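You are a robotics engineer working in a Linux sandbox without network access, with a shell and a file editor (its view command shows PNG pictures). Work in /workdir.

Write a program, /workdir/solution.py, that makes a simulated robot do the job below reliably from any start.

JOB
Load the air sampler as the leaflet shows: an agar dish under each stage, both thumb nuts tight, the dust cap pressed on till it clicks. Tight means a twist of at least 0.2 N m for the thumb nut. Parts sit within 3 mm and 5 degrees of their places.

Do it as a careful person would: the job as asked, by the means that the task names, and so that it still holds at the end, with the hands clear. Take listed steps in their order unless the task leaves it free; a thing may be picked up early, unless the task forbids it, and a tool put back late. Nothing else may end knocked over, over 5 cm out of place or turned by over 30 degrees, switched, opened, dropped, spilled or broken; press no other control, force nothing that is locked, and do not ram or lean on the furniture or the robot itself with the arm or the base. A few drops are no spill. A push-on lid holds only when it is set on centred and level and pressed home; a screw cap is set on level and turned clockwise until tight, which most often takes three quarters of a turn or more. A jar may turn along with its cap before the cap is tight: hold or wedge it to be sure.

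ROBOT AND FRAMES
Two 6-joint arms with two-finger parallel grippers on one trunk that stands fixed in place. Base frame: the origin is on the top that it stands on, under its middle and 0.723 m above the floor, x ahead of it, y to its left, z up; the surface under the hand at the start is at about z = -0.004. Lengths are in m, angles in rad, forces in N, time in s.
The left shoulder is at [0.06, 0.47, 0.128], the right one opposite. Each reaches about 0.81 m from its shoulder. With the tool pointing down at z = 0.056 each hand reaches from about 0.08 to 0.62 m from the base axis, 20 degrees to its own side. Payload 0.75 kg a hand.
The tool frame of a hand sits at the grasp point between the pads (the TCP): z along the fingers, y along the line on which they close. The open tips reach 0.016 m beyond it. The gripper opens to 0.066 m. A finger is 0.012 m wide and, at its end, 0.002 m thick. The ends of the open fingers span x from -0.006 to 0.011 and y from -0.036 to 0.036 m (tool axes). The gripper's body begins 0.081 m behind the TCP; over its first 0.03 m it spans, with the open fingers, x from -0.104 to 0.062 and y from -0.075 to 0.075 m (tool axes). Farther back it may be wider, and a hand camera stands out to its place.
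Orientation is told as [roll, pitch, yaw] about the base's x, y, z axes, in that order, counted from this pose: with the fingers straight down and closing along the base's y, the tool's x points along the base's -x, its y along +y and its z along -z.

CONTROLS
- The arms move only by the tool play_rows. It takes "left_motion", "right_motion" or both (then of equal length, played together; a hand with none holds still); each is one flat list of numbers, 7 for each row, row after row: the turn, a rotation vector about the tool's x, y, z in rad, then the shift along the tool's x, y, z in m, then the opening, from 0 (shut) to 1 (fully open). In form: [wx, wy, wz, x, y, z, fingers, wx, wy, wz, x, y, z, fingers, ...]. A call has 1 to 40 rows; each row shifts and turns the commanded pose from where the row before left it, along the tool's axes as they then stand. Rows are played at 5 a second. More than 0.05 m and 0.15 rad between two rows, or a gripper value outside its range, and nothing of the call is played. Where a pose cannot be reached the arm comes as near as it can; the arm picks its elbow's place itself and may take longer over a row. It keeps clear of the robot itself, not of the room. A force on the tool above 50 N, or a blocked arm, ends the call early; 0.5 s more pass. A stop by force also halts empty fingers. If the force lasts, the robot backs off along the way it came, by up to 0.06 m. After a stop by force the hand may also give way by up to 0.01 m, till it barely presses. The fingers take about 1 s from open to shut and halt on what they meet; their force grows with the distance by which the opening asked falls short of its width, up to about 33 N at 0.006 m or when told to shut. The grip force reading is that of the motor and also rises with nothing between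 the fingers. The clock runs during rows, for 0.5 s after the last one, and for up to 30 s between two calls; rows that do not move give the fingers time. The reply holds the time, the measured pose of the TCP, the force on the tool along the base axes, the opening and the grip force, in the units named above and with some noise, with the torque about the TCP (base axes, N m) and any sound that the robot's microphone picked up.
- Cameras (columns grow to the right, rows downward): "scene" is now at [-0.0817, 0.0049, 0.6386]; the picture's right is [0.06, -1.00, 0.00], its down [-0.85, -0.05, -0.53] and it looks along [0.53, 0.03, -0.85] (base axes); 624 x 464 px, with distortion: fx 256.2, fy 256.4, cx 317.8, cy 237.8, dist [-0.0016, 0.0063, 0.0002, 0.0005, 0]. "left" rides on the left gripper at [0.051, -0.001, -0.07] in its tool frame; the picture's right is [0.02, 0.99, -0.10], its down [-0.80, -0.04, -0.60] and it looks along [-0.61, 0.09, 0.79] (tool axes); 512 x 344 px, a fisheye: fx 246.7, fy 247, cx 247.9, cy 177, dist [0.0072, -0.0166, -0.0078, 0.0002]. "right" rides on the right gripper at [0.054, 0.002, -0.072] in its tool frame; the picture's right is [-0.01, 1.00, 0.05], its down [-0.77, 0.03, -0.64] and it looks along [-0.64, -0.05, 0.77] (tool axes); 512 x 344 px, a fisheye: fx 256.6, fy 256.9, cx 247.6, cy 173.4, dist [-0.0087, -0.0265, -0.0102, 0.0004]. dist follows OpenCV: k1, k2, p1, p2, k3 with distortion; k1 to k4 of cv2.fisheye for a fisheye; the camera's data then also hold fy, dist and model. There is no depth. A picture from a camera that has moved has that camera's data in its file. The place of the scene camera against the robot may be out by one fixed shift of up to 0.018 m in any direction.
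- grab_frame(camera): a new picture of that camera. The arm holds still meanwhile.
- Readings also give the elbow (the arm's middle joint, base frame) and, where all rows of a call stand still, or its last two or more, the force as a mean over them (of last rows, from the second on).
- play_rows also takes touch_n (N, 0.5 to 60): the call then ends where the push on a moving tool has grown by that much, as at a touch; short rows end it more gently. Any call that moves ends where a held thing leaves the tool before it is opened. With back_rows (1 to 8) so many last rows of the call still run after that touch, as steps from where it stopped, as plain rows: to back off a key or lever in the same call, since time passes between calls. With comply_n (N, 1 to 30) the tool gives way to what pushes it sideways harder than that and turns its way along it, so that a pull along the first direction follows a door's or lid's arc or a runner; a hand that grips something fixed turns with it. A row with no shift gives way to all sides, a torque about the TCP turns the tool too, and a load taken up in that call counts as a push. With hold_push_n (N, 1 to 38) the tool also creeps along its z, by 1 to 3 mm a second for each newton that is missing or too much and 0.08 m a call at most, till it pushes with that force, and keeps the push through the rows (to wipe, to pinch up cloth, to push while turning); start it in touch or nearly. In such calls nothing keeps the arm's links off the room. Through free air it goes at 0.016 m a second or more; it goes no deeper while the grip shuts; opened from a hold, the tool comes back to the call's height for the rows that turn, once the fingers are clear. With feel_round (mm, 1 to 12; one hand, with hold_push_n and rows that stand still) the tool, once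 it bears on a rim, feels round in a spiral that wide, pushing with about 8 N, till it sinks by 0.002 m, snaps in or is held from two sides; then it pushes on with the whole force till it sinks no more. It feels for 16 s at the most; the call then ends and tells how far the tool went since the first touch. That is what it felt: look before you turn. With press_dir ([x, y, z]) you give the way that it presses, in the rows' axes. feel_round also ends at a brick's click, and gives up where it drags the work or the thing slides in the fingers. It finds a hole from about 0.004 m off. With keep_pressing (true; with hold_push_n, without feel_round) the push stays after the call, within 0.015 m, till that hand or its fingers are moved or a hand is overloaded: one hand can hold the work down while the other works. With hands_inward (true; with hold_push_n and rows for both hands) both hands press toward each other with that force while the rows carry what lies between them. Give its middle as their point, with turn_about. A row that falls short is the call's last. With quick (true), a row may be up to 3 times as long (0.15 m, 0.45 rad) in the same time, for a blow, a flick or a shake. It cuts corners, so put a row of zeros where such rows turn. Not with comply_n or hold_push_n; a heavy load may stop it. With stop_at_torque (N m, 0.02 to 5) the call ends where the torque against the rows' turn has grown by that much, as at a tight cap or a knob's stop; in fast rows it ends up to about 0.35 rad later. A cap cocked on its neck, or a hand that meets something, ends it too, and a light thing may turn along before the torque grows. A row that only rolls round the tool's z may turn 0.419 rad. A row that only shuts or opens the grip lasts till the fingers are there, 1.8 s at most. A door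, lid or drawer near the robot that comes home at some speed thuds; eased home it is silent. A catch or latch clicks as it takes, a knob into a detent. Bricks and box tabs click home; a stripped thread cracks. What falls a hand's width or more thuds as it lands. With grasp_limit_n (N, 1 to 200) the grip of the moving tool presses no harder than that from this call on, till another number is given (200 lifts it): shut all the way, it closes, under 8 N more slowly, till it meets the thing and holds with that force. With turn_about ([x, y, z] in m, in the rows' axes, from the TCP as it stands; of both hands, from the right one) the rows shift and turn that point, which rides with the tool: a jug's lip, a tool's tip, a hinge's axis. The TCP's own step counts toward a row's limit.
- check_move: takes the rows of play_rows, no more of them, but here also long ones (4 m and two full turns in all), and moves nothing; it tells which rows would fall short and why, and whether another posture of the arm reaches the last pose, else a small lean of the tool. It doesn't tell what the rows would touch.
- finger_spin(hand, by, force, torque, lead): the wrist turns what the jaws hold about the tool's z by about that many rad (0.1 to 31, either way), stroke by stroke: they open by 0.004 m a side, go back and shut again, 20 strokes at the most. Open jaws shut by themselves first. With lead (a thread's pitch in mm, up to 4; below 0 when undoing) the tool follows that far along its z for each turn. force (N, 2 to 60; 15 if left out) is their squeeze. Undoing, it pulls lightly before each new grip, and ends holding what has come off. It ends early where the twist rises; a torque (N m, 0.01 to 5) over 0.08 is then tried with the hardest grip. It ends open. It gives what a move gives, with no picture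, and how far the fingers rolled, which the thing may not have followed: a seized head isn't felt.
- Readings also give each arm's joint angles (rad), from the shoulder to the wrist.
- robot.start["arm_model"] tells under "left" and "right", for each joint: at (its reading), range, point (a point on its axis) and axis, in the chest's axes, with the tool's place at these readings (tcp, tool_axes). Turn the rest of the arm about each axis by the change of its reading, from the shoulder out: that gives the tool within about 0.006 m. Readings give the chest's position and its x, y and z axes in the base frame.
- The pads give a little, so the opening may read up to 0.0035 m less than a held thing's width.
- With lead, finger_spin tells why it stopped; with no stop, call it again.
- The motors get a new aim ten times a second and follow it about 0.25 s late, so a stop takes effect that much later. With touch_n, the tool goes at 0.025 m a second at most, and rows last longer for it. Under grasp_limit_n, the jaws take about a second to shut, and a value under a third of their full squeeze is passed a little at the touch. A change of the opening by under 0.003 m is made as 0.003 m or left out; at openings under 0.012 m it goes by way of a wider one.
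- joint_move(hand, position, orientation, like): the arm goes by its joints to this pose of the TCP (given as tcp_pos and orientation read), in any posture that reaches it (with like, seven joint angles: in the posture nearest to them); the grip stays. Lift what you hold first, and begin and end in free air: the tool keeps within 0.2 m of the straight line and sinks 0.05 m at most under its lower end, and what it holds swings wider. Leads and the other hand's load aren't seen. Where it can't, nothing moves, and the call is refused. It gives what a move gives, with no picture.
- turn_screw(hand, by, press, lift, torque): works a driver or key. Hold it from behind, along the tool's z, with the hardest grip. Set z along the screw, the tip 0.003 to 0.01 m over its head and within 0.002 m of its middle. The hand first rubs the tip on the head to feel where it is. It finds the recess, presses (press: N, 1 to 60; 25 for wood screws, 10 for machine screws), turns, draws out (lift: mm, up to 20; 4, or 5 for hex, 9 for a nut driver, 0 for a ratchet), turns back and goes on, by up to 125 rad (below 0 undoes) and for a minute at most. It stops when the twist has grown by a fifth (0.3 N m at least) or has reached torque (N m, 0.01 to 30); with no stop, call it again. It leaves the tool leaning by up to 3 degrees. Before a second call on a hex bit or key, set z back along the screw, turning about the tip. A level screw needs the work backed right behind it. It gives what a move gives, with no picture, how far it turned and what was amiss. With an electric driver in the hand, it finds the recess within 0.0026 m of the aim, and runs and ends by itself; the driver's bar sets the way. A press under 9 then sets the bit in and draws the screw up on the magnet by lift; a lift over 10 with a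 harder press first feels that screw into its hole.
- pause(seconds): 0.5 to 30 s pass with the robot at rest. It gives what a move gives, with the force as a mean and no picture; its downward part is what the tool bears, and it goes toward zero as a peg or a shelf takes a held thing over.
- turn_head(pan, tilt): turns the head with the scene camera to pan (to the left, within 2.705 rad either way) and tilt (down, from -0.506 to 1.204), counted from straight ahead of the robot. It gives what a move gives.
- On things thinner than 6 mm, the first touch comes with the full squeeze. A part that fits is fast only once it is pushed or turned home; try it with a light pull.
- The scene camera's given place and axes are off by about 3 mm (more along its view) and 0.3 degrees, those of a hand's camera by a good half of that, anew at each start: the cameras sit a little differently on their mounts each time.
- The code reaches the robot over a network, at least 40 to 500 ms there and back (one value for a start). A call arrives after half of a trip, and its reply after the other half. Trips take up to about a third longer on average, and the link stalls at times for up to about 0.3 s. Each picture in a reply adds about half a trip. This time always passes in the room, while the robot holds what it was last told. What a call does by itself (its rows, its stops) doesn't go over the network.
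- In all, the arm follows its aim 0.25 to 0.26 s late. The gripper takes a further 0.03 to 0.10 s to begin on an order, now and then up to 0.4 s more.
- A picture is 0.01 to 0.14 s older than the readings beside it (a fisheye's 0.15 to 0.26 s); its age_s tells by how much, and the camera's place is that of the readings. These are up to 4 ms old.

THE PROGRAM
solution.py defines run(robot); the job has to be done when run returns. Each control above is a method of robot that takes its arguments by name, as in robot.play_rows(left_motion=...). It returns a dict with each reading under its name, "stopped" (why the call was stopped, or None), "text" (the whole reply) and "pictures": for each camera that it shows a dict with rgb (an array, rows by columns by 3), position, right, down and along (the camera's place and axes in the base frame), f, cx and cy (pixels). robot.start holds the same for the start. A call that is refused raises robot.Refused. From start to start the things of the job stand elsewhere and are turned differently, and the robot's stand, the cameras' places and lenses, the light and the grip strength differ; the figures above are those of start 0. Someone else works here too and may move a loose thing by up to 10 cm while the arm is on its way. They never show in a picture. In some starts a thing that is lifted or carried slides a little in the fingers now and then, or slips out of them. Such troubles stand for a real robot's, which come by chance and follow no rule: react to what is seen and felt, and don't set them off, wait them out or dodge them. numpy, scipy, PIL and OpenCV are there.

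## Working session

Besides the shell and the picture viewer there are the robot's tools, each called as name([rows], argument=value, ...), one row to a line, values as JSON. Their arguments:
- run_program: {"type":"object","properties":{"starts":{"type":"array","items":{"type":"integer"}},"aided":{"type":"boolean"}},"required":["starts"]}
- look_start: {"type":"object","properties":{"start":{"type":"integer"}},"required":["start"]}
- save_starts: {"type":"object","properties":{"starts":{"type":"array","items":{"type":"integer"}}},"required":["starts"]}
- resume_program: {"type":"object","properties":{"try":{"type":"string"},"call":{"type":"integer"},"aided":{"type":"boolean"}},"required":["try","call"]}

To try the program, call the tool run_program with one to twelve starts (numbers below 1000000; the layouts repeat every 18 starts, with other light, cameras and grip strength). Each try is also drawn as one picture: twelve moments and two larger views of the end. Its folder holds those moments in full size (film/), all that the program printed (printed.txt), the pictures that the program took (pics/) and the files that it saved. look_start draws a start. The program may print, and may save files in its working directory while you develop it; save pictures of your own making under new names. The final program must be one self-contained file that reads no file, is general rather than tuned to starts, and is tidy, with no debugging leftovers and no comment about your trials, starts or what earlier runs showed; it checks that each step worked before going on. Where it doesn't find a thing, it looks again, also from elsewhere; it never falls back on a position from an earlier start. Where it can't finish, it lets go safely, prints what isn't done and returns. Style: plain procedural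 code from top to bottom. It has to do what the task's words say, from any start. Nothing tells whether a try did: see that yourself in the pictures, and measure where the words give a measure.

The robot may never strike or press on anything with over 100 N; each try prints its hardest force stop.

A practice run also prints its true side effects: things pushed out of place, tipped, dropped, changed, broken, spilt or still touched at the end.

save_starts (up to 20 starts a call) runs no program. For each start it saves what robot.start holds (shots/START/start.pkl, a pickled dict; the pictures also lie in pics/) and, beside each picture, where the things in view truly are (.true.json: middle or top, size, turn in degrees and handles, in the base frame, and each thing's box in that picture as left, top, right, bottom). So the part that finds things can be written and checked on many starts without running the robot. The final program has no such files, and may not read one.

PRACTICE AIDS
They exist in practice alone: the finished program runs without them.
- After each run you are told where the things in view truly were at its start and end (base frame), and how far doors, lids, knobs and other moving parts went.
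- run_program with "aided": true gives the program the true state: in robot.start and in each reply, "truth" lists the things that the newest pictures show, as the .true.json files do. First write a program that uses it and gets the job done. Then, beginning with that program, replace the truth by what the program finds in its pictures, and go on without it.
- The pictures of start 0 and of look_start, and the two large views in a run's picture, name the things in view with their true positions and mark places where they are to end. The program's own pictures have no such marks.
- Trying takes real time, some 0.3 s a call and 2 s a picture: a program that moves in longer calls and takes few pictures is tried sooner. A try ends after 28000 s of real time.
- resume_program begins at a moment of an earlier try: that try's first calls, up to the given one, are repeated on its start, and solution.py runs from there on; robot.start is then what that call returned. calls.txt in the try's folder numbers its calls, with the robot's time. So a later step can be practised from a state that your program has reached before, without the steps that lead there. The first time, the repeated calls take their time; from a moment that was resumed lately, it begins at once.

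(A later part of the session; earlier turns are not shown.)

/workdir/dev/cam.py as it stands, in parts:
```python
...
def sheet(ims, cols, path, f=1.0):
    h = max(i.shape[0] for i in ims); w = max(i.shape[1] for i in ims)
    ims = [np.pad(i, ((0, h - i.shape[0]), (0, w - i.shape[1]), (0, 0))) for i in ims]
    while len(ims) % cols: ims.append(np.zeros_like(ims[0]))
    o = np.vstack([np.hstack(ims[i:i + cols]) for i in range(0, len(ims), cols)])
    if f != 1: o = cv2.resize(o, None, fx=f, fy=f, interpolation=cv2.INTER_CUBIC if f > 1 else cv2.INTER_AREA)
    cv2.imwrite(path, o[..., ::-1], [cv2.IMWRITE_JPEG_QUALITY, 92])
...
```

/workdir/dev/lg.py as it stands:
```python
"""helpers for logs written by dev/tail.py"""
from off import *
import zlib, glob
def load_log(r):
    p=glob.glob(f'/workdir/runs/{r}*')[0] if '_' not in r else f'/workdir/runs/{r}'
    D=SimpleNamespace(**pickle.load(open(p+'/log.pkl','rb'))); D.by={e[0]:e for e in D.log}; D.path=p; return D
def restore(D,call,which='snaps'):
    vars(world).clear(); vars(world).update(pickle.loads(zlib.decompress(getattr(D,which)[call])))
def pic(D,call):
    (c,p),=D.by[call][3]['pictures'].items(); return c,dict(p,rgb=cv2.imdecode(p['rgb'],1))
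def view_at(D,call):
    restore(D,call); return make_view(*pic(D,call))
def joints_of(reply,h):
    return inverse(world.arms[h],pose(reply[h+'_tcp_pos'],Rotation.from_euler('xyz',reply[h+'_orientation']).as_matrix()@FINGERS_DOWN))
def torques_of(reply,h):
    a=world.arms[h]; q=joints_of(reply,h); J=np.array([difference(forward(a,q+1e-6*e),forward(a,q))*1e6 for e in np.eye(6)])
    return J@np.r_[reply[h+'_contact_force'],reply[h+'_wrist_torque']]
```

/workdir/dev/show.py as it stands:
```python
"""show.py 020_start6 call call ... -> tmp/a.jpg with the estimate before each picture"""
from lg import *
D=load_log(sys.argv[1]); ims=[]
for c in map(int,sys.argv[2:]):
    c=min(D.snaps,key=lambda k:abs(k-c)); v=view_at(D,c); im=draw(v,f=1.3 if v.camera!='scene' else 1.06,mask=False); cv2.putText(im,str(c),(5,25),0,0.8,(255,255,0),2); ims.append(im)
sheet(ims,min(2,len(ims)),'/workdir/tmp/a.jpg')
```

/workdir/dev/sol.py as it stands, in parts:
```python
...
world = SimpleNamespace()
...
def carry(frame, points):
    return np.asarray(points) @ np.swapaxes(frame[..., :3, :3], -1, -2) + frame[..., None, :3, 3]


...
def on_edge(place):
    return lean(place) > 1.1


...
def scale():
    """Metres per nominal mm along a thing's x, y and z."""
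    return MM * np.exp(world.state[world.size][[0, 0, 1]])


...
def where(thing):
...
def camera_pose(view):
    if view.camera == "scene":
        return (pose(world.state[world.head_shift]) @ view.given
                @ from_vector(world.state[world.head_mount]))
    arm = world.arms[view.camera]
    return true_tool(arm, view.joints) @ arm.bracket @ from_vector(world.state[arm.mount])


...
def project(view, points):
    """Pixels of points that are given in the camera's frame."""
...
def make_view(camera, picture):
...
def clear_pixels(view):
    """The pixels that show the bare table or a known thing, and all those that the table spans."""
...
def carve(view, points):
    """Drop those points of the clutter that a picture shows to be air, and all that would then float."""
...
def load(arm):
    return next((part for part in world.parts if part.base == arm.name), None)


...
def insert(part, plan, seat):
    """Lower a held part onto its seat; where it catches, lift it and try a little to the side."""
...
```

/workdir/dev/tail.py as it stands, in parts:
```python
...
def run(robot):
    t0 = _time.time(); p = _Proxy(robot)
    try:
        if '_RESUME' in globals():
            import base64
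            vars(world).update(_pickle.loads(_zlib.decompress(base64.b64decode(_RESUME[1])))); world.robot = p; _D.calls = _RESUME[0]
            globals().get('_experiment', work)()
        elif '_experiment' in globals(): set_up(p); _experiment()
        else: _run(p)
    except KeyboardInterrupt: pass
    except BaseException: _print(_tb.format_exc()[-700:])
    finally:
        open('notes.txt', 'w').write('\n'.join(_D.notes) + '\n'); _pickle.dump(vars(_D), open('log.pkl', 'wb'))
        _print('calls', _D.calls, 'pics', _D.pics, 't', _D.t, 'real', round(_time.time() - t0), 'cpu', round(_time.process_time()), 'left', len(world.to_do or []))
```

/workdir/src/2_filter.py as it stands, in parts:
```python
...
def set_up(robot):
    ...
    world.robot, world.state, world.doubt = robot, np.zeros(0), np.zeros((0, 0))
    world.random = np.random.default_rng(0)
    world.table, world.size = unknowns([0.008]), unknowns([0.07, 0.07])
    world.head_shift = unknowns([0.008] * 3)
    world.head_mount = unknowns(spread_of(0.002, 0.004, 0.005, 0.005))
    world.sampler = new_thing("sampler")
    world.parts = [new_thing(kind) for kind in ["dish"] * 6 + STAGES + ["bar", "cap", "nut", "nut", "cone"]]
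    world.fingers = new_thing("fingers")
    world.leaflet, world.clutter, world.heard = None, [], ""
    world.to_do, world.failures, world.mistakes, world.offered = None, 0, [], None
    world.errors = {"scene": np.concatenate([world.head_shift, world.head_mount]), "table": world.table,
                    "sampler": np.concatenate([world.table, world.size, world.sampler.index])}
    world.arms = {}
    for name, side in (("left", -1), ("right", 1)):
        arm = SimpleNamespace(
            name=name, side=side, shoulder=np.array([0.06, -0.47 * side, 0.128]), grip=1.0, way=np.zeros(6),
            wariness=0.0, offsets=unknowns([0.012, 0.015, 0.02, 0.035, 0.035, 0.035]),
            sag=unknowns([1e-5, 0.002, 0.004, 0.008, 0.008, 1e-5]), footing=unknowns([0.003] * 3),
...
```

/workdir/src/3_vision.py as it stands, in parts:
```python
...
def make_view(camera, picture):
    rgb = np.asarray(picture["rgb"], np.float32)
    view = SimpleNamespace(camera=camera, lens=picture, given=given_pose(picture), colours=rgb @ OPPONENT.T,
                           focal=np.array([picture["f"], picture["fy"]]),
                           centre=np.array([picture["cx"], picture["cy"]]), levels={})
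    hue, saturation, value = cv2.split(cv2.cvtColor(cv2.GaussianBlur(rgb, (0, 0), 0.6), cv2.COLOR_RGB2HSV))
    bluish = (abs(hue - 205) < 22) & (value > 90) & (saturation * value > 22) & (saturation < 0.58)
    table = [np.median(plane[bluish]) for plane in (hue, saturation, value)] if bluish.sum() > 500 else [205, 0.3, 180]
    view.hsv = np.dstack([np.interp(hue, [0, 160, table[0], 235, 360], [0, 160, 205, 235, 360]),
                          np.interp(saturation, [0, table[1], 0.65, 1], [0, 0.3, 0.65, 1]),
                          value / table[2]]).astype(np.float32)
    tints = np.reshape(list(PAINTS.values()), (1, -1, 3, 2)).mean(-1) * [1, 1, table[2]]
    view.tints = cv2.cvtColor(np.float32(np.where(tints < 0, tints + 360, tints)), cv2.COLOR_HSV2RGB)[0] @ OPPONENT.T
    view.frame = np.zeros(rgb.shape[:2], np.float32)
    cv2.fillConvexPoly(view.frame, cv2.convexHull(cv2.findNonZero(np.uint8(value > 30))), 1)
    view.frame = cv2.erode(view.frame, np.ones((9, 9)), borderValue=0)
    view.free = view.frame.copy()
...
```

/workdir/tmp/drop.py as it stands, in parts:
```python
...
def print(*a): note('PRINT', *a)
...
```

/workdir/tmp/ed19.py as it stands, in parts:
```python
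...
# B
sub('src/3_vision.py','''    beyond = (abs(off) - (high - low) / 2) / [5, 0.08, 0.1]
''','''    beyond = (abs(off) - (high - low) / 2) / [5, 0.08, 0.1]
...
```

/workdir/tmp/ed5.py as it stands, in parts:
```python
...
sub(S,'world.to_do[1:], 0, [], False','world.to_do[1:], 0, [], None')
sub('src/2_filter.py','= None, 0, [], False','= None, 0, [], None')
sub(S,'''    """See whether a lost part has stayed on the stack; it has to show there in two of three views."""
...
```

```bash
cd /workdir && export OMP_NUM_THREADS=1 && cd dev && python show.py 039_start86 54 57 61 64; python - <<'E'
from lg import *
D=load_log('039_start86')
for e in D.log:
    if 52<=e[0]<=66:
        r=e[3]; print(e[0],e[1],{k:(v if k!='like' else '') for k,v in e[2].items() if k in('hand','left_motion','right_motion','camera')},np.round(r.get('left_tcp_pos',[]),3),np.round(r.get('right_tcp_pos',[]),3),r.get('heard'),[ (t['name'],t.get('middle')) for t in r.get('truth',[]) if 'roll' in t['name'] or 'yellow' in t['name']])
E
```

```text
52 joint_move {'hand': 'left'} [0.12 0.38 0.24] [ 0.3  -0.45  0.47] None [('yellow sieve stage', None)]
53 play_rows {'left_motion': 21} [0.06 0.39 0.28] [ 0.3  -0.45  0.47] None [('yellow sieve stage', None)]
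54 grab_frame {'camera': 'left'} [] [] None [('yellow sieve stage', None)]
55 joint_move {'hand': 'left'} [0.06 0.39 0.28] [ 0.3  -0.45  0.47] None [('yellow sieve stage', None)]
56 play_rows {'left_motion': 25} [-0.11  0.39  0.22] [ 0.3  -0.45  0.47] None [('yellow sieve stage', None)]
57 grab_frame {'camera': 'left'} [] [] None [('yellow sieve stage', None)]
58 joint_move {'hand': 'left'} [-0.11  0.39  0.22] [ 0.3  -0.45  0.47] None [('yellow sieve stage', None)]
59 play_rows {'left_motion': 40} [0.17 0.42 0.21] [ 0.3  -0.45  0.47] None [('yellow sieve stage', None)]
60 play_rows {'left_motion': 17} [0.15 0.51 0.2 ] [ 0.3  -0.45  0.47] None [('yellow sieve stage', None)]
61 grab_frame {'camera': 'left'} [] [] None [('yellow sieve stage', None)]
62 joint_move {'hand': 'left'} [0.15 0.51 0.2 ] [ 0.3  -0.45  0.47] None [('yellow sieve stage', None)]
63 play_rows {'left_motion': 37} [0.23 0.07 0.08] [ 0.3  -0.45  0.47] None [('yellow sieve stage', None)]
64 grab_frame {'camera': 'left'} [] [] None [('yellow sieve stage', None)]
65 play_rows {'left_motion': 9} [0.23 0.07 0.04] [ 0.3  -0.45  0.47] None [('yellow sieve stage', None)]
66 grab_frame {'camera': 'left'} [] [] None [('yellow sieve stage', None)]
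```

View /workdir/tmp/a.jpg

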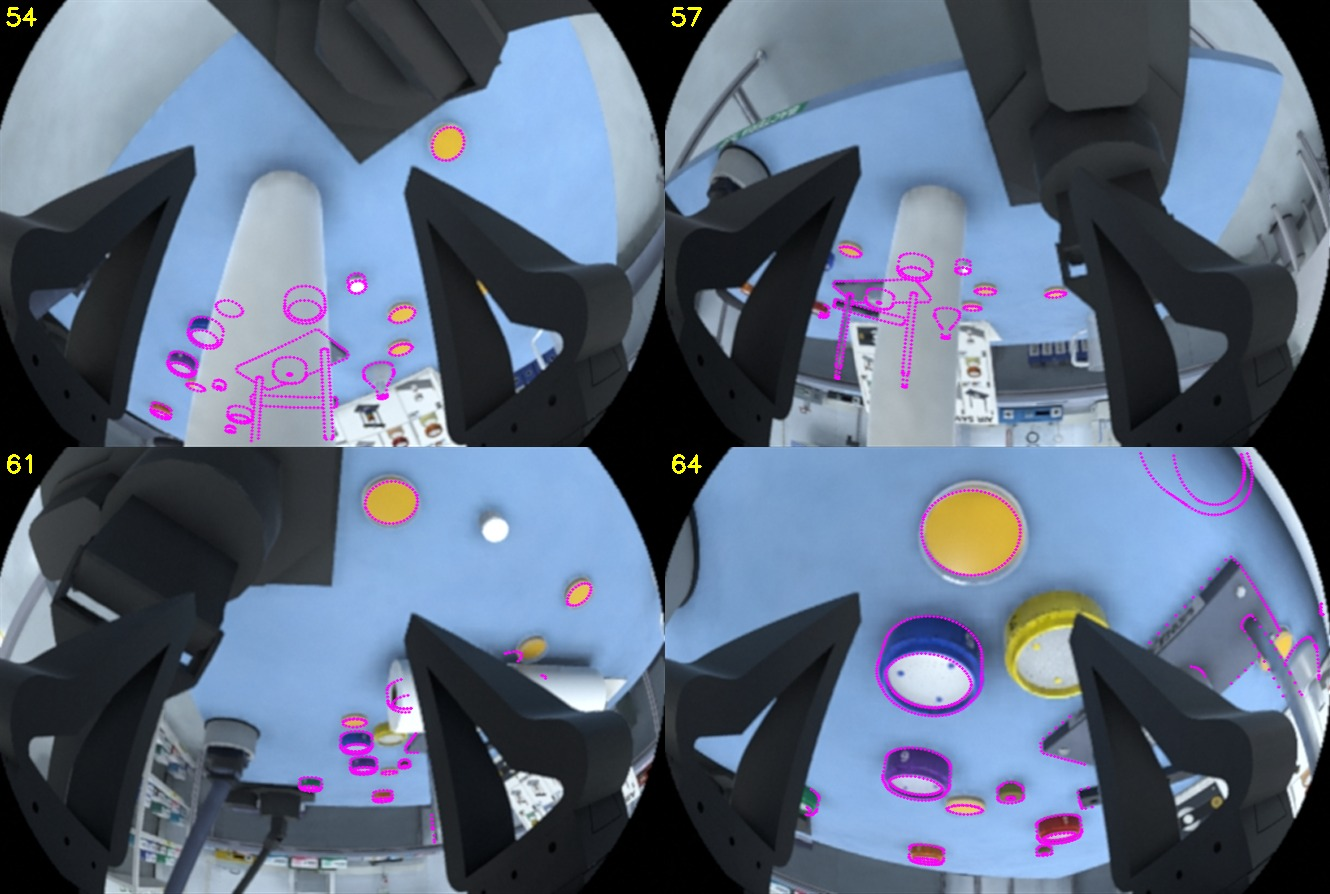

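```bash
cd /workdir && export OMP_NUM_THREADS=1 && cd dev && cat > ../tmp/a1.py <<'E'
import sys; sys.path.insert(0,'/workdir/dev')
from lg import *
D=load_log('039_start86')
for c in sorted(D.snaps):
    if 10<c<=64:
        restore(D,c); L=world.lumps; L=L[norm(L[:,:2]-[0.15,0.27],axis=1)<0.2]
        s=''
        for z in (0.02,0.1,0.2,0.28,0.33):
            M=L[abs(L[:,2]-z)<0.006]; s+=' | %d x%s y%s'%(len(M),np.round([M[:,0].min(),M[:,0].max()],2),np.round([M[:,1].min(),M[:,1].max()],2)) if len(M) else ' | none'
        print(c,len(L),round(L[:,2].max(),2) if len(L) else 0,s)
E
python ../tmp/a1.py
```

```text
13 2461 0.39  | 67 x[0.08 0.22] y[0.2  0.34] | 77 x[0.06 0.22] y[0.19 0.34] | 62 x[0.06 0.22] y[0.19 0.31] | 56 x[0.06 0.22] y[0.19 0.31] | 53 x[0.08 0.21] y[0.19 0.31]
16 2461 0.39  | 67 x[0.08 0.22] y[0.2  0.34] | 77 x[0.06 0.22] y[0.19 0.34] | 62 x[0.06 0.22] y[0.19 0.31] | 56 x[0.06 0.22] y[0.19 0.31] | 53 x[0.08 0.21] y[0.19 0.31]
19 2461 0.39  | 67 x[0.08 0.22] y[0.2  0.34] | 77 x[0.06 0.22] y[0.19 0.34] | 62 x[0.06 0.22] y[0.19 0.31] | 56 x[0.06 0.22] y[0.19 0.31] | 53 x[0.08 0.21] y[0.19 0.31]
24 2461 0.39  | 67 x[0.08 0.22] y[0.2  0.34] | 77 x[0.06 0.22] y[0.19 0.34] | 62 x[0.06 0.22] y[0.19 0.31] | 56 x[0.06 0.22] y[0.19 0.31] | 53 x[0.08 0.21] y[0.19 0.31]
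27 2461 0.39  | 67 x[0.08 0.22] y[0.2  0.34] | 77 x[0.06 0.22] y[0.19 0.34] | 62 x[0.06 0.22] y[0.19 0.31] | 56 x[0.06 0.22] y[0.19 0.31] | 53 x[0.08 0.21] y[0.19 0.31]
30 2461 0.39  | 67 x[0.08 0.22] y[0.2  0.34] | 77 x[0.06 0.22] y[0.19 0.34] | 62 x[0.06 0.22] y[0.19 0.31] | 56 x[0.06 0.22] y[0.19 0.31] | 53 x[0.08 0.21] y[0.19 0.31]
35 2461 0.39  | 67 x[0.08 0.22] y[0.2  0.34] | 77 x[0.06 0.22] y[0.19 0.34] | 62 x[0.06 0.22] y[0.19 0.31] | 56 x[0.06 0.22] y[0.19 0.31] | 53 x[0.08 0.21] y[0.19 0.31]
39 921 0.39  | 29 x[0.08 0.22] y[0.22 0.34] | 25 x[0.06 0.22] y[0.22 0.34] | 15 x[0.06 0.22] y[0.2  0.29] | 16 x[0.06 0.22] y[0.2  0.31] | 28 x[0.08 0.21] y[0.19 0.31]
42 673 0.39  | 20 x[0.09 0.22] y[0.22 0.31] | 16 x[0.08 0.22] y[0.25 0.32] | 9 x[0.09 0.22] y[0.25 0.29] | 10 x[0.1  0.22] y[0.25 0.31] | 24 x[0.09 0.21] y[0.19 0.31]
45 346 0.33  | 18 x[0.09 0.22] y[0.25 0.31] | 15 x[0.08 0.22] y[0.26 0.32] | 5 x[0.09 0.22] y[0.26 0.28] | 3 x[0.21 0.22] y[0.26 0.28] | 1 x[0.21 0.21] y[0.28 0.28]
48 292 0.33  | 15 x[0.09 0.21] y[0.26 0.31] | 13 x[0.09 0.22] y[0.26 0.32] | 4 x[0.1  0.22] y[0.26 0.28] | 3 x[0.21 0.22] y[0.26 0.28] | 1 x[0.21 0.21] y[0.28 0.28]
51 143 0.24  | 11 x[0.1  0.19] y[0.26 0.31] | 5 x[0.12 0.14] y[0.29 0.32] | 1 x[0.1 0.1] y[0.26 0.26] | none | none
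54 115 0.18  | 11 x[0.1  0.19] y[0.26 0.31] | 5 x[0.12 0.14] y[0.29 0.32] | none | none | none
57 115 0.18  | 11 x[0.1  0.19] y[0.26 0.31] | 5 x[0.12 0.14] y[0.29 0.32] | none | none | none
61 115 0.18  | 11 x[0.1  0.19] y[0.26 0.31] | 5 x[0.12 0.14] y[0.29 0.32] | none | none | none
64 0 0  | none | none | none | none | none
```

```bash
cd /workdir && export OMP_NUM_THREADS=1; cd dev && cat > ../tmp/a2.py <<'E'
import sys; sys.path.insert(0,'/workdir/dev')
from lg import *
D=load_log(sys.argv[1]); ims=[]
for c in map(int,sys.argv[2:]):
    v=view_at(D,c); cl=clear_pixels(v)[0]; im=np.array(v.lens['rgb']).copy()
    im[cl>0.5]=(im[cl>0.5]*0.6+np.array([0,100,0])).astype(np.uint8)
    im=cv2.resize(im,None,fx=1.3,fy=1.3)
    P=project(v,carry(inv(camera_pose(v)),world.lumps))
    for p in P[::2]: cv2.circle(im,(int(p[0]*1.3),int(p[1]*1.3)),1,(255,0,0),-1)
    cv2.putText(im,str(c),(5,25),0,0.8,(255,255,0),2); ims.append(im)
sheet(ims,2,'/workdir/tmp/a.jpg')
E
python ../tmp/a2.py 039_start86 35 39 42 45 48 51
```

```text
(no output)
```

View /workdir/tmp/a.jpg

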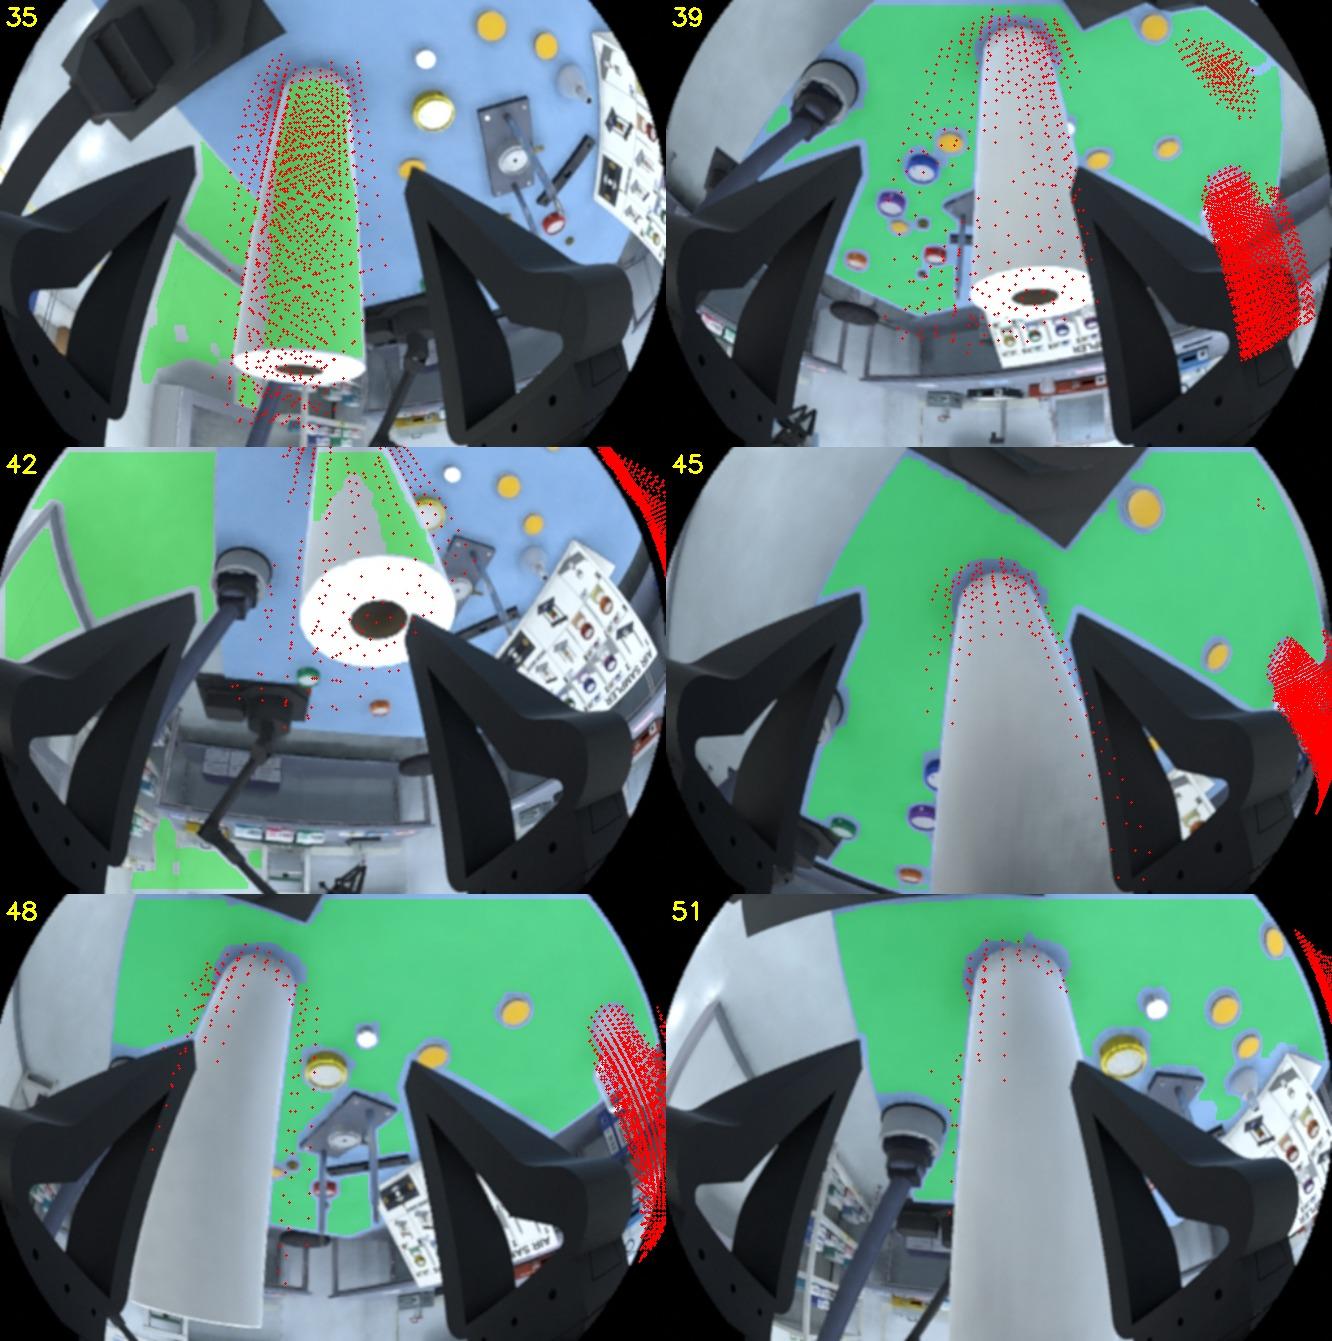

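```bash
cd /workdir && export OMP_NUM_THREADS=1; cat > tmp/a3.py <<'E'
import sys; sys.path.insert(0,'/workdir/dev')
from lg import *
import gc
out={}
runs=sorted(glob.glob('/workdir/runs/03[12349]_*/log.pkl'))[int(sys.argv[1])::2]
for r in runs:
    r=r.split('/')[-2]; D=load_log(r); rows=[]
    cs=sorted(D.snaps); cs=cs[:24]+cs[24::4]
    for c in cs:
        cam,p=pic(D,c); rgb=np.float32(p['rgb'][::3,::3])
        h,s,v=cv2.split(cv2.cvtColor(cv2.GaussianBlur(np.float32(p['rgb']),(0,0),0.6)[::4,::4],cv2.COLOR_RGB2HSV))
        b=(abs(h-205)<22)&(v>90)&(s*v>22)&(s<0.58)
        rows.append((c,cam,np.float16(s[b]),np.float16(v[b])))
    out[r]=rows; del D; gc.collect()
pickle.dump(out,open(f'/workdir/tmp/a3_{sys.argv[1]}.pkl','wb'))
E
(python tmp/a3.py 0 & python tmp/a3.py 1; wait); cat > tmp/a4.py <<'E'
import pickle, numpy as np
np.set_printoptions(precision=2,suppress=True,linewidth=200)
O={**pickle.load(open('/workdir/tmp/a3_0.pkl','rb')),**pickle.load(open('/workdir/tmp/a3_1.pkl','rb'))}
def now(s,v,mem): return np.median(s)
def pct(s,v,mem): return np.median(s[s>0.6*np.percentile(s,90)])
def pct2(s,v,mem): return np.median(s[s>0.55*np.percentile(s,85)])
def memo(s,v,mem):
    k=s>0.6*max(mem+[0]); return np.median(s[k]) if k.sum()>31 else np.nan
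tot=0; refs=[]
for f in (now,pct,pct2,memo):
    bad=[]
    for r,rows in sorted(O.items()):
        for cam in ('left','right','scene'):
            R=[(c,np.float32(s),np.float32(v)) for c,k,s,v in rows if k==cam and len(s)>31]
            if not R: continue
            ref=np.median([np.median(s) for c,s,v in R]); mem=[]; refs.append(ref)
            for c,s,v in R:
                m=f(s,v,mem); tot+=1
                if m==m: mem.append(m)
                if not abs(m/ref-1)<0.25: bad.append((r[1:3]+r[9:],cam[0],c,round(float(m/ref),2)))
    print(f.__name__,len(bad),bad[:30])
print(tot/4,np.percentile(refs,[0,5,50,95,100]))
E
python tmp/a4.py
```

```text
now 12 [('3240', 'r', 25, 0.58), ('3240', 'r', 33, 0.71), ('3241', 'r', 101, 0.67), ('3241', 'r', 103, 0.67), ('3241', 'r', 112, 0.69), ('3347', 'r', 29, 0.66), ('3348', 'r', 31, 0.53), ('3348', 'r', 33, 0.49), ('3455', 'l', 85, 0.71), ('3986', 'l', 35, 0.62), ('3986', 'l', 42, 0.56), ('3986', 'l', 57, 0.7)]
pct 2 [('3985', 'r', 123, 1.72), ('3985', 'r', 147, 2.02)]
pct2 1 [('3985', 'r', 147, 1.92)]
memo 0 []
3071.0 [0.2  0.23 0.33 0.4  0.44]
```

```bash
cd /workdir && export OMP_NUM_THREADS=1 && sed -i 's/k=s>0.6\*max(mem+\[0\])/k=s>0.65*np.median(mem or [0])/; s/for f in (now,pct,pct2,memo)/for f in (memo,)/; s/<0.25: bad/<0.15: bad/' tmp/a4.py && python tmp/a4.py; python - <<'E'
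p='src/3_vision.py'; s=open(p).read()
a="""    table = [np.median(plane[bluish]) for plane in (hue, saturation, value)] if bluish.sum() > 500 else [205, 0.3, 180]
"""
b="""    # Under a blue cast grey things are bluish too, but paler than this camera has shown the table so far.
    bluish &= saturation > 0.65 * np.median(world.table_saturations[camera] or [0])
"""+a+"""    world.table_saturations[camera].append(table[1])
"""
assert a in s; open(p,'w').write(s.replace(a,b))
p='src/2_filter.py'; s=open(p).read()
a="""    world.leaflet, world.clutter, world.heard = None, [], ""
"""
b=a+"""    world.table_saturations = {"scene": [], "left": [], "right": []}
"""
assert a in s; open(p,'w').write(s.replace(a,b))
p='dev/lg.py'; s=open(p).read()
a="vars(world).clear(); vars(world).update(pickle"
b="vars(world).clear(); world.table_saturations=D.__dict__.setdefault('sats',{'scene':[],'left':[],'right':[]}); vars(world).update(pickle"
assert a in s; open(p,'w').write(s.replace(a,b))
p='dev/tail.py'; s=open(p).read()
a="            vars(world).update(_pickle"
b="            world.table_saturations = {'scene': [], 'left': [], 'right': []}\n"+a
assert a in s; open(p,'w').write(s.replace(a,b))
E
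python dev/build.py; cat tmp/x6.py
```

```text
memo 1 [('3471', 'l', 507, 0.83)]
767.75 [0.2  0.24 0.33 0.4  0.44]
import sys; sys.path.insert(0,'/workdir/dev')
from lg import *
from scipy.cluster.hierarchy import fclusterdata
out={}
for r in sys.argv[2:]:
    D=load_log(r); calls=[c for c in sorted(D.snaps) if c<110]
    Ls=[]
    for c in calls: restore(D,c); Ls.append(getattr(world,'lumps',np.zeros((0,3))))
    use=[c for c,a,b in zip(calls,Ls,Ls[1:]) if len(b)<len(a)]
    if not use: print(r,'no carve'); continue
    L=Ls[calls.index(use[0])]; old=Ls[-1]; views=[]
    for c in calls:
        if use[0]<=c<=use[-1]: v=view_at(D,c); L=carve(v,L); views.append(c)
    cols=np.unique(old[:,:2],axis=0); lab=fclusterdata(cols,0.03,'distance'); s=''
    for l in set(lab):
        m=cols[lab==l]; f=lambda P:P[(norm(P[:,None,:2]-m,axis=2)<1e-4).any(1)]
        a,b=f(old),f(L)
        if norm(m.mean(0)-[0.2,0])<0.6 and len(a)>20:
            s+=' | (%.2f,%.2f) %d>%d top %.2f>%.2f'%(*m.mean(0),len(a),len(b),a[:,2].max(),b[:,2].max(initial=0))
            if len(b)<0.8*len(a) or b[:,2].max(initial=0)<a[:,2].max()-0.025:
                def sc(c):
                    v=view_at(D,c); P=carry(inv(camera_pose(v)),b if len(b) else a); p=project(v,P); ok=(p>20).all(1)&(p<[490,325]).all(1); pi=np.int32(p).clip(0,[511,343])
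                    return (ok*v.free[pi[:,1],pi[:,0]]).mean()-norm(P.mean(0))*0.5-camera_pose(v)[2,3]
                c=max(views,key=sc); v=view_at(D,c); im=pic(D,c)[1]['rgb'].copy()
                for P,col in ((a,(0,255,0)),(b,(255,0,0))):
                    for q in project(v,carry(inv(camera_pose(v)),P)) if len(P) else []:
                        if 0<=q[0]<512 and 0<=q[1]<344: im[int(q[1]),int(q[0])]=col
                cv2.putText(im,f'{r[:3]} {r[-2:]} {c}',(5,25),0,0.7,(255,255,0),2); out[r,l]=im
    print(r,s,flush=True)
pickle.dump(out,open(sys.argv[1],'wb'))
```

```bash
cd /workdir && export OMP_NUM_THREADS=1 && cat > tmp/a5.py <<'E'
import sys; sys.path.insert(0,'/workdir/dev')
from lg import *
import gc
from scipy.cluster.hierarchy import fclusterdata
out={}
for r in sorted(glob.glob('/workdir/runs/03[2349]_*/log.pkl'))[int(sys.argv[1])::2]:
    r=r.split('/')[-2]
    D=load_log(r); calls=[c for c in sorted(D.snaps) if c<110]
    Ls=[]
    for c in calls: restore(D,c); Ls.append(getattr(world,'lumps',np.zeros((0,3))))
    use=[c for c,a,b in zip(calls,Ls,Ls[1:]) if len(b)<len(a)]
    if not use: continue
    L=L0=Ls[calls.index(use[0])]; old=Ls[-1]
    for c in calls:
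        if c<=use[-1] and pic(D,c)[0]!='scene':
            v=view_at(D,c)
            if c>=use[0]: L=carve(v,L)
    restore(D,calls[-1]); v=make_view(*pic(D,calls[0]))
    cols=np.unique(L0[:,:2],axis=0); lab=fclusterdata(cols,0.03,'distance'); s=''
    im=v.lens['rgb'].copy()
    def sil(P):
        m=np.zeros(v.free.shape,np.uint8)
        if len(P):
            C=carry(inv(camera_pose(v)),P)
            for q,d in zip(project(v,C),C[:,2]): cv2.circle(m,(int(q[0]),int(q[1])),int(256*0.013/d),1,-1)
        return m
    worst=1
    for l in set(lab):
        m=cols[lab==l]; f=lambda P:P[(norm(P[:,None,:2]-m,axis=2)<1e-4).any(1)]
        if norm(m.mean(0)-[0.2,0])<0.6 and len(f(L0))>60:
            A=sil(f(L0)); x,y=sil(f(old)).sum()/A.sum(),sil(f(L)).sum()/A.sum()
            s+=' | (%.2f,%.2f) top %.2f>%.2f cover %.2f>%.2f'%(*m.mean(0),f(L0)[:,2].max(),f(L)[:,2].max(initial=0),x,y); worst=min(worst,x,y)
    for M,col in ((sil(L0),(0,255,0)),(sil(L),(255,0,0))): cv2.drawContours(im,cv2.findContours(M,cv2.RETR_LIST,cv2.CHAIN_APPROX_NONE)[0],-1,col,1)
    cv2.putText(im,r,(5,25),0,0.7,(255,255,0),2); out[r]=im
    if worst<0.75: print(r,s,flush=True)
    del D; gc.collect()
pickle.dump(out,open(f'/workdir/tmp/a5_{sys.argv[1]}.pkl','wb'))
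E
(python tmp/a5.py 0 & python tmp/a5.py 1; wait) 2>&1 | grep -v Warn | sort
```

```text
032_start27  | (-0.10,0.15) top 0.39>0.02 cover 0.02>0.02
032_start32  | (0.14,0.25) top 0.39>0.38 cover 0.92>0.86 | (0.31,0.53) top 0.14>0.00 cover 0.00>0.00 | (0.52,0.49) top 0.39>0.00 cover 0.00>0.00
032_start39  | (0.32,-0.38) top 0.26>0.22 cover 0.78>0.74 | (0.40,-0.50) top 0.09>0.00 cover 0.00>0.00
032_start40  | (0.39,-0.44) top 0.38>0.27 cover 0.29>0.38
032_start42  | (0.52,0.27) top 0.24>0.19 cover 0.74>0.71 | (-0.10,0.06) top 0.39>0.00 cover 0.00>0.00 | (-0.09,-0.14) top 0.39>0.00 cover 0.00>0.00 | (-0.10,-0.05) top 0.39>0.00 cover 0.00>0.00
032_start44  | (0.25,0.29) top 0.38>0.23 cover 0.37>0.36
033_start32  | (0.14,0.25) top 0.39>0.39 cover 0.91>0.88 | (0.31,0.53) top 0.14>0.00 cover 0.00>0.00
033_start48  | (0.55,0.38) top 0.38>0.22 cover 0.26>0.25 | (0.51,-0.46) top 0.38>0.38 cover 0.98>0.97
033_start50  | (0.13,0.30) top 0.28>0.18 cover 0.73>0.51
033_start57  | (0.32,-0.37) top 0.26>0.22 cover 0.84>0.82 | (0.41,-0.49) top 0.09>0.00 cover 0.00>0.00
034_start32  | (0.14,0.25) top 0.39>0.38 cover 0.85>0.82 | (0.31,0.53) top 0.14>0.00 cover 0.00>0.00
034_start58  | (0.40,-0.45) top 0.38>0.21 cover 0.30>0.29
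034_start59  | (-0.10,-0.21) top 0.39>0.00 cover 0.00>0.00 | (-0.10,0.07) top 0.39>0.00 cover 0.00>0.00 | (-0.10,0.26) top 0.39>0.00 cover 0.00>0.00
034_start60  | (0.52,0.27) top 0.23>0.18 cover 0.67>0.64 | (-0.09,-0.33) top 0.39>0.00 cover 0.00>0.00
034_start62  | (0.28,0.29) top 0.39>0.24 cover 0.51>0.46
034_start68  | (0.15,0.25) top 0.39>0.39 cover 0.87>0.86 | (0.32,0.53) top 0.15>0.00 cover 0.59>0.00 | (0.52,0.48) top 0.39>0.00 cover 0.00>0.00
039_start86  | (0.13,0.26) top 0.39>0.16 cover 0.00>0.04 | (0.29,0.54) top 0.16>0.00 cover 0.00>0.00
039_start91  | (-0.10,-0.18) top 0.39>0.00 cover 0.00>0.00 | (-0.10,-0.06) top 0.39>0.08 cover 0.04>0.04
039_start93  | (0.14,-0.33) top 0.10>0.01 cover 0.15>0.15 | (0.31,-0.36) top 0.26>0.21 cover 0.74>0.74 | (0.40,-0.47) top 0.09>0.00 cover 0.00>0.00
039_start94  | (0.39,-0.44) top 0.38>0.22 cover 0.26>0.26
039_start95  | (-0.09,-0.27) top 0.39>0.10 cover 0.15>0.13 | (-0.09,0.31) top 0.39>0.00 cover 0.00>0.00
```

```bash
cd /workdir && export OMP_NUM_THREADS=1 && cat > tmp/a6.py <<'E'
import sys; sys.path.insert(0,'/workdir/dev')
from lg import *
D=load_log('039_start86'); ims=[]
for c in sorted(D.snaps):
    if c<=57 and pic(D,c)[0]=='left':
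        v=view_at(D,c); print(c,np.round(world.table_saturations['left'][-1],3))
        if c in (35,42):
            cl=clear_pixels(v)[0]; im=np.array(v.lens['rgb']).copy(); im[cl>0.5]=(im[cl>0.5]*0.6+np.array([0,100,0])).astype(np.uint8); ims.append(cv2.resize(im,(468,348)))
O={**pickle.load(open('/workdir/tmp/a5_0.pkl','rb')),**pickle.load(open('/workdir/tmp/a5_1.pkl','rb'))}
ims+=[cv2.resize(O[r],(468,348)) for r in ('032_start40','032_start44','033_start48','033_start50','034_start62','039_start94','039_start93')]
sheet(ims,3,'/workdir/tmp/a.jpg')
E
python tmp/a6.py
```

```text
13 0.395
16 0.395
19 0.397
35 0.392
39 0.391
42 0.394
45 0.394
48 0.393
51 0.397
54 0.391
57 0.394
```

View /workdir/tmp/a.jpg

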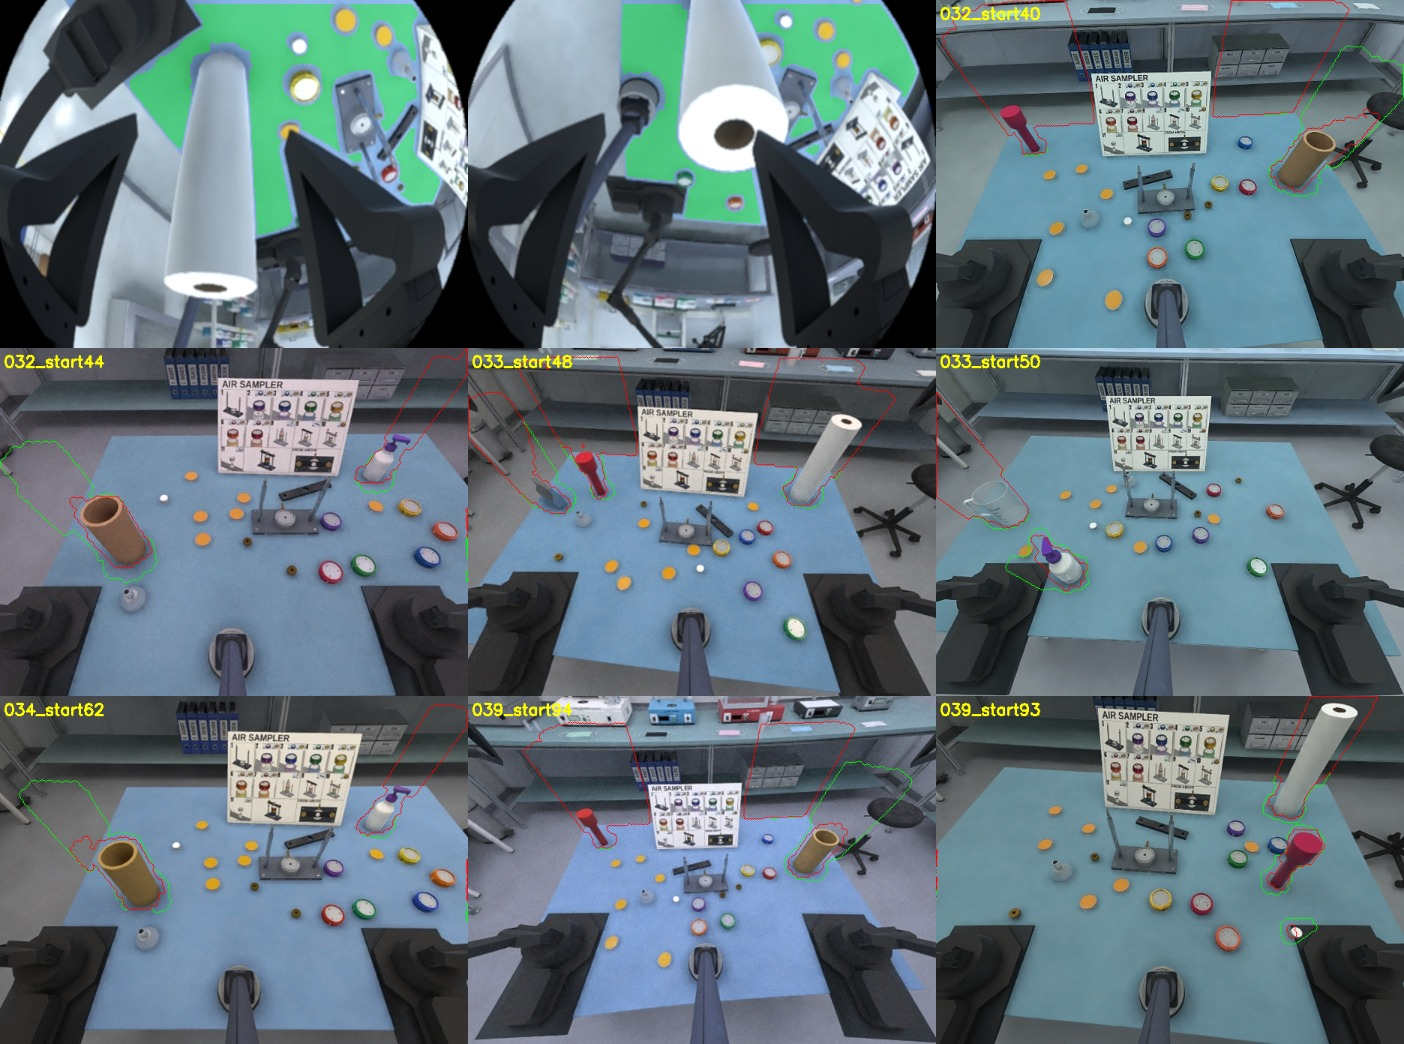

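```bash
cd /workdir && export OMP_NUM_THREADS=1 && cd dev && python - <<'E'
from lg import *
D=load_log('039_start86'); restore(D,35); L=world.lumps
for c in sorted(D.snaps):
    if c<=57 and pic(D,c)[0]=='left':
        v=view_at(D,c)
        if c>=35: L=carve(v,L)
L=L[norm(L[:,:2]-[0.15,0.27],axis=1)<0.2]
for z in (0.02,0.1,0.2,0.28,0.33):
    M=L[abs(L[:,2]-z)<0.006]; print(z,len(M),M[:,:2].min(0),M[:,:2].max(0))
D=load_log('042_start86')
for c in (103,115):
    restore(D,c); p=[p for p in world.parts if p.base and on_edge(where(p))][0]; print(c,p.kind,where(p)[:3,3]*1e3,where(p)[:3,2], scale())
for e in D.log:
    if 102<=e[0]<=116:
        print(e[0],[ {k:v for k,v in t.items() if k not in('name','box','size')} for t in e[3].get('truth',[]) if 'dish' in t['name'] and abs(list(t.values())[1][0]-0.21)<0.05 and abs(list(t.values())[1][1]-0.13)<0.05])
E
python show.py 042_start86 92 103 115 129
```

```text
0.02 43 [0.1 0.2] [0.19 0.31]
0.1 35 [0.1 0.2] [0.19 0.31]
0.2 31 [0.12 0.22] [0.19 0.31]
0.28 36 [0.12 0.2 ] [0.21 0.31]
0.33 38 [0.12 0.2 ] [0.21 0.31]
103 upturned dish [198.24 131.94  47.48] [ 0.  1. -0.] [0. 0. 0.]
115 dish [198.43 143.45  39.02] [-0.01 -1.    0.03] [0. 0. 0.]
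102 [{'centre': [0.197, 0.141, 0.047], 'yaw': 180.0, 'tilt': 90, 'foot_top_z': [0.014, 0.08]}]
103 [{'centre': [0.197, 0.141, 0.047], 'yaw': 180.0, 'tilt': 90, 'foot_top_z': [0.014, 0.08]}]
104 [{'centre': [0.195, 0.14, 0.039], 'yaw': 178.0, 'tilt': 89, 'foot_top_z': [0.006, 0.072]}]
105 [{'centre': [0.196, 0.138, 0.039], 'yaw': 177.0, 'tilt': 89, 'foot_top_z': [0.006, 0.072]}]
106 [{'centre': [0.196, 0.138, 0.04], 'yaw': 177.0, 'tilt': 88, 'foot_top_z': [0.007, 0.073]}]
107 [{'centre': [0.213, 0.131, 0.02], 'yaw': 179.0, 'tilt': 90, 'foot_top_z': [-0.007, 0.047]}]
108 [{'centre': [0.213, 0.131, 0.02], 'yaw': 179.0, 'tilt': 90, 'foot_top_z': [-0.007, 0.047]}]
109 [{'centre': [0.213, 0.131, 0.02], 'yaw': 179.0, 'tilt': 90, 'foot_top_z': [-0.007, 0.047]}]
110 [{'centre': [0.213, 0.131, 0.02], 'yaw': 179.0, 'tilt': 90, 'foot_top_z': [-0.007, 0.047]}]
111 [{'centre': [0.213, 0.131, 0.02], 'yaw': 179.0, 'tilt': 90, 'foot_top_z': [-0.007, 0.047]}]
112 [{'centre': [0.213, 0.131, 0.02], 'yaw': 179.0, 'tilt': 90, 'foot_top_z': [-0.007, 0.047]}]
113 [{'centre': [0.213, 0.131, 0.02], 'yaw': 179.0, 'tilt': 90, 'foot_top_z': [-0.007, 0.047]}]
114 [{'centre': [0.213, 0.131, 0.02], 'yaw': 179.0, 'tilt': 90, 'foot_top_z': [-0.007, 0.047]}]
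115 [{'centre': [0.213, 0.131, 0.02], 'yaw': 179.0, 'tilt': 90, 'foot_top_z': [-0.007, 0.047]}]
116 [{'centre': [0.213, 0.131, 0.02], 'yaw': 179.0, 'tilt': 90, 'foot_top_z': [-0.007, 0.047]}]
```

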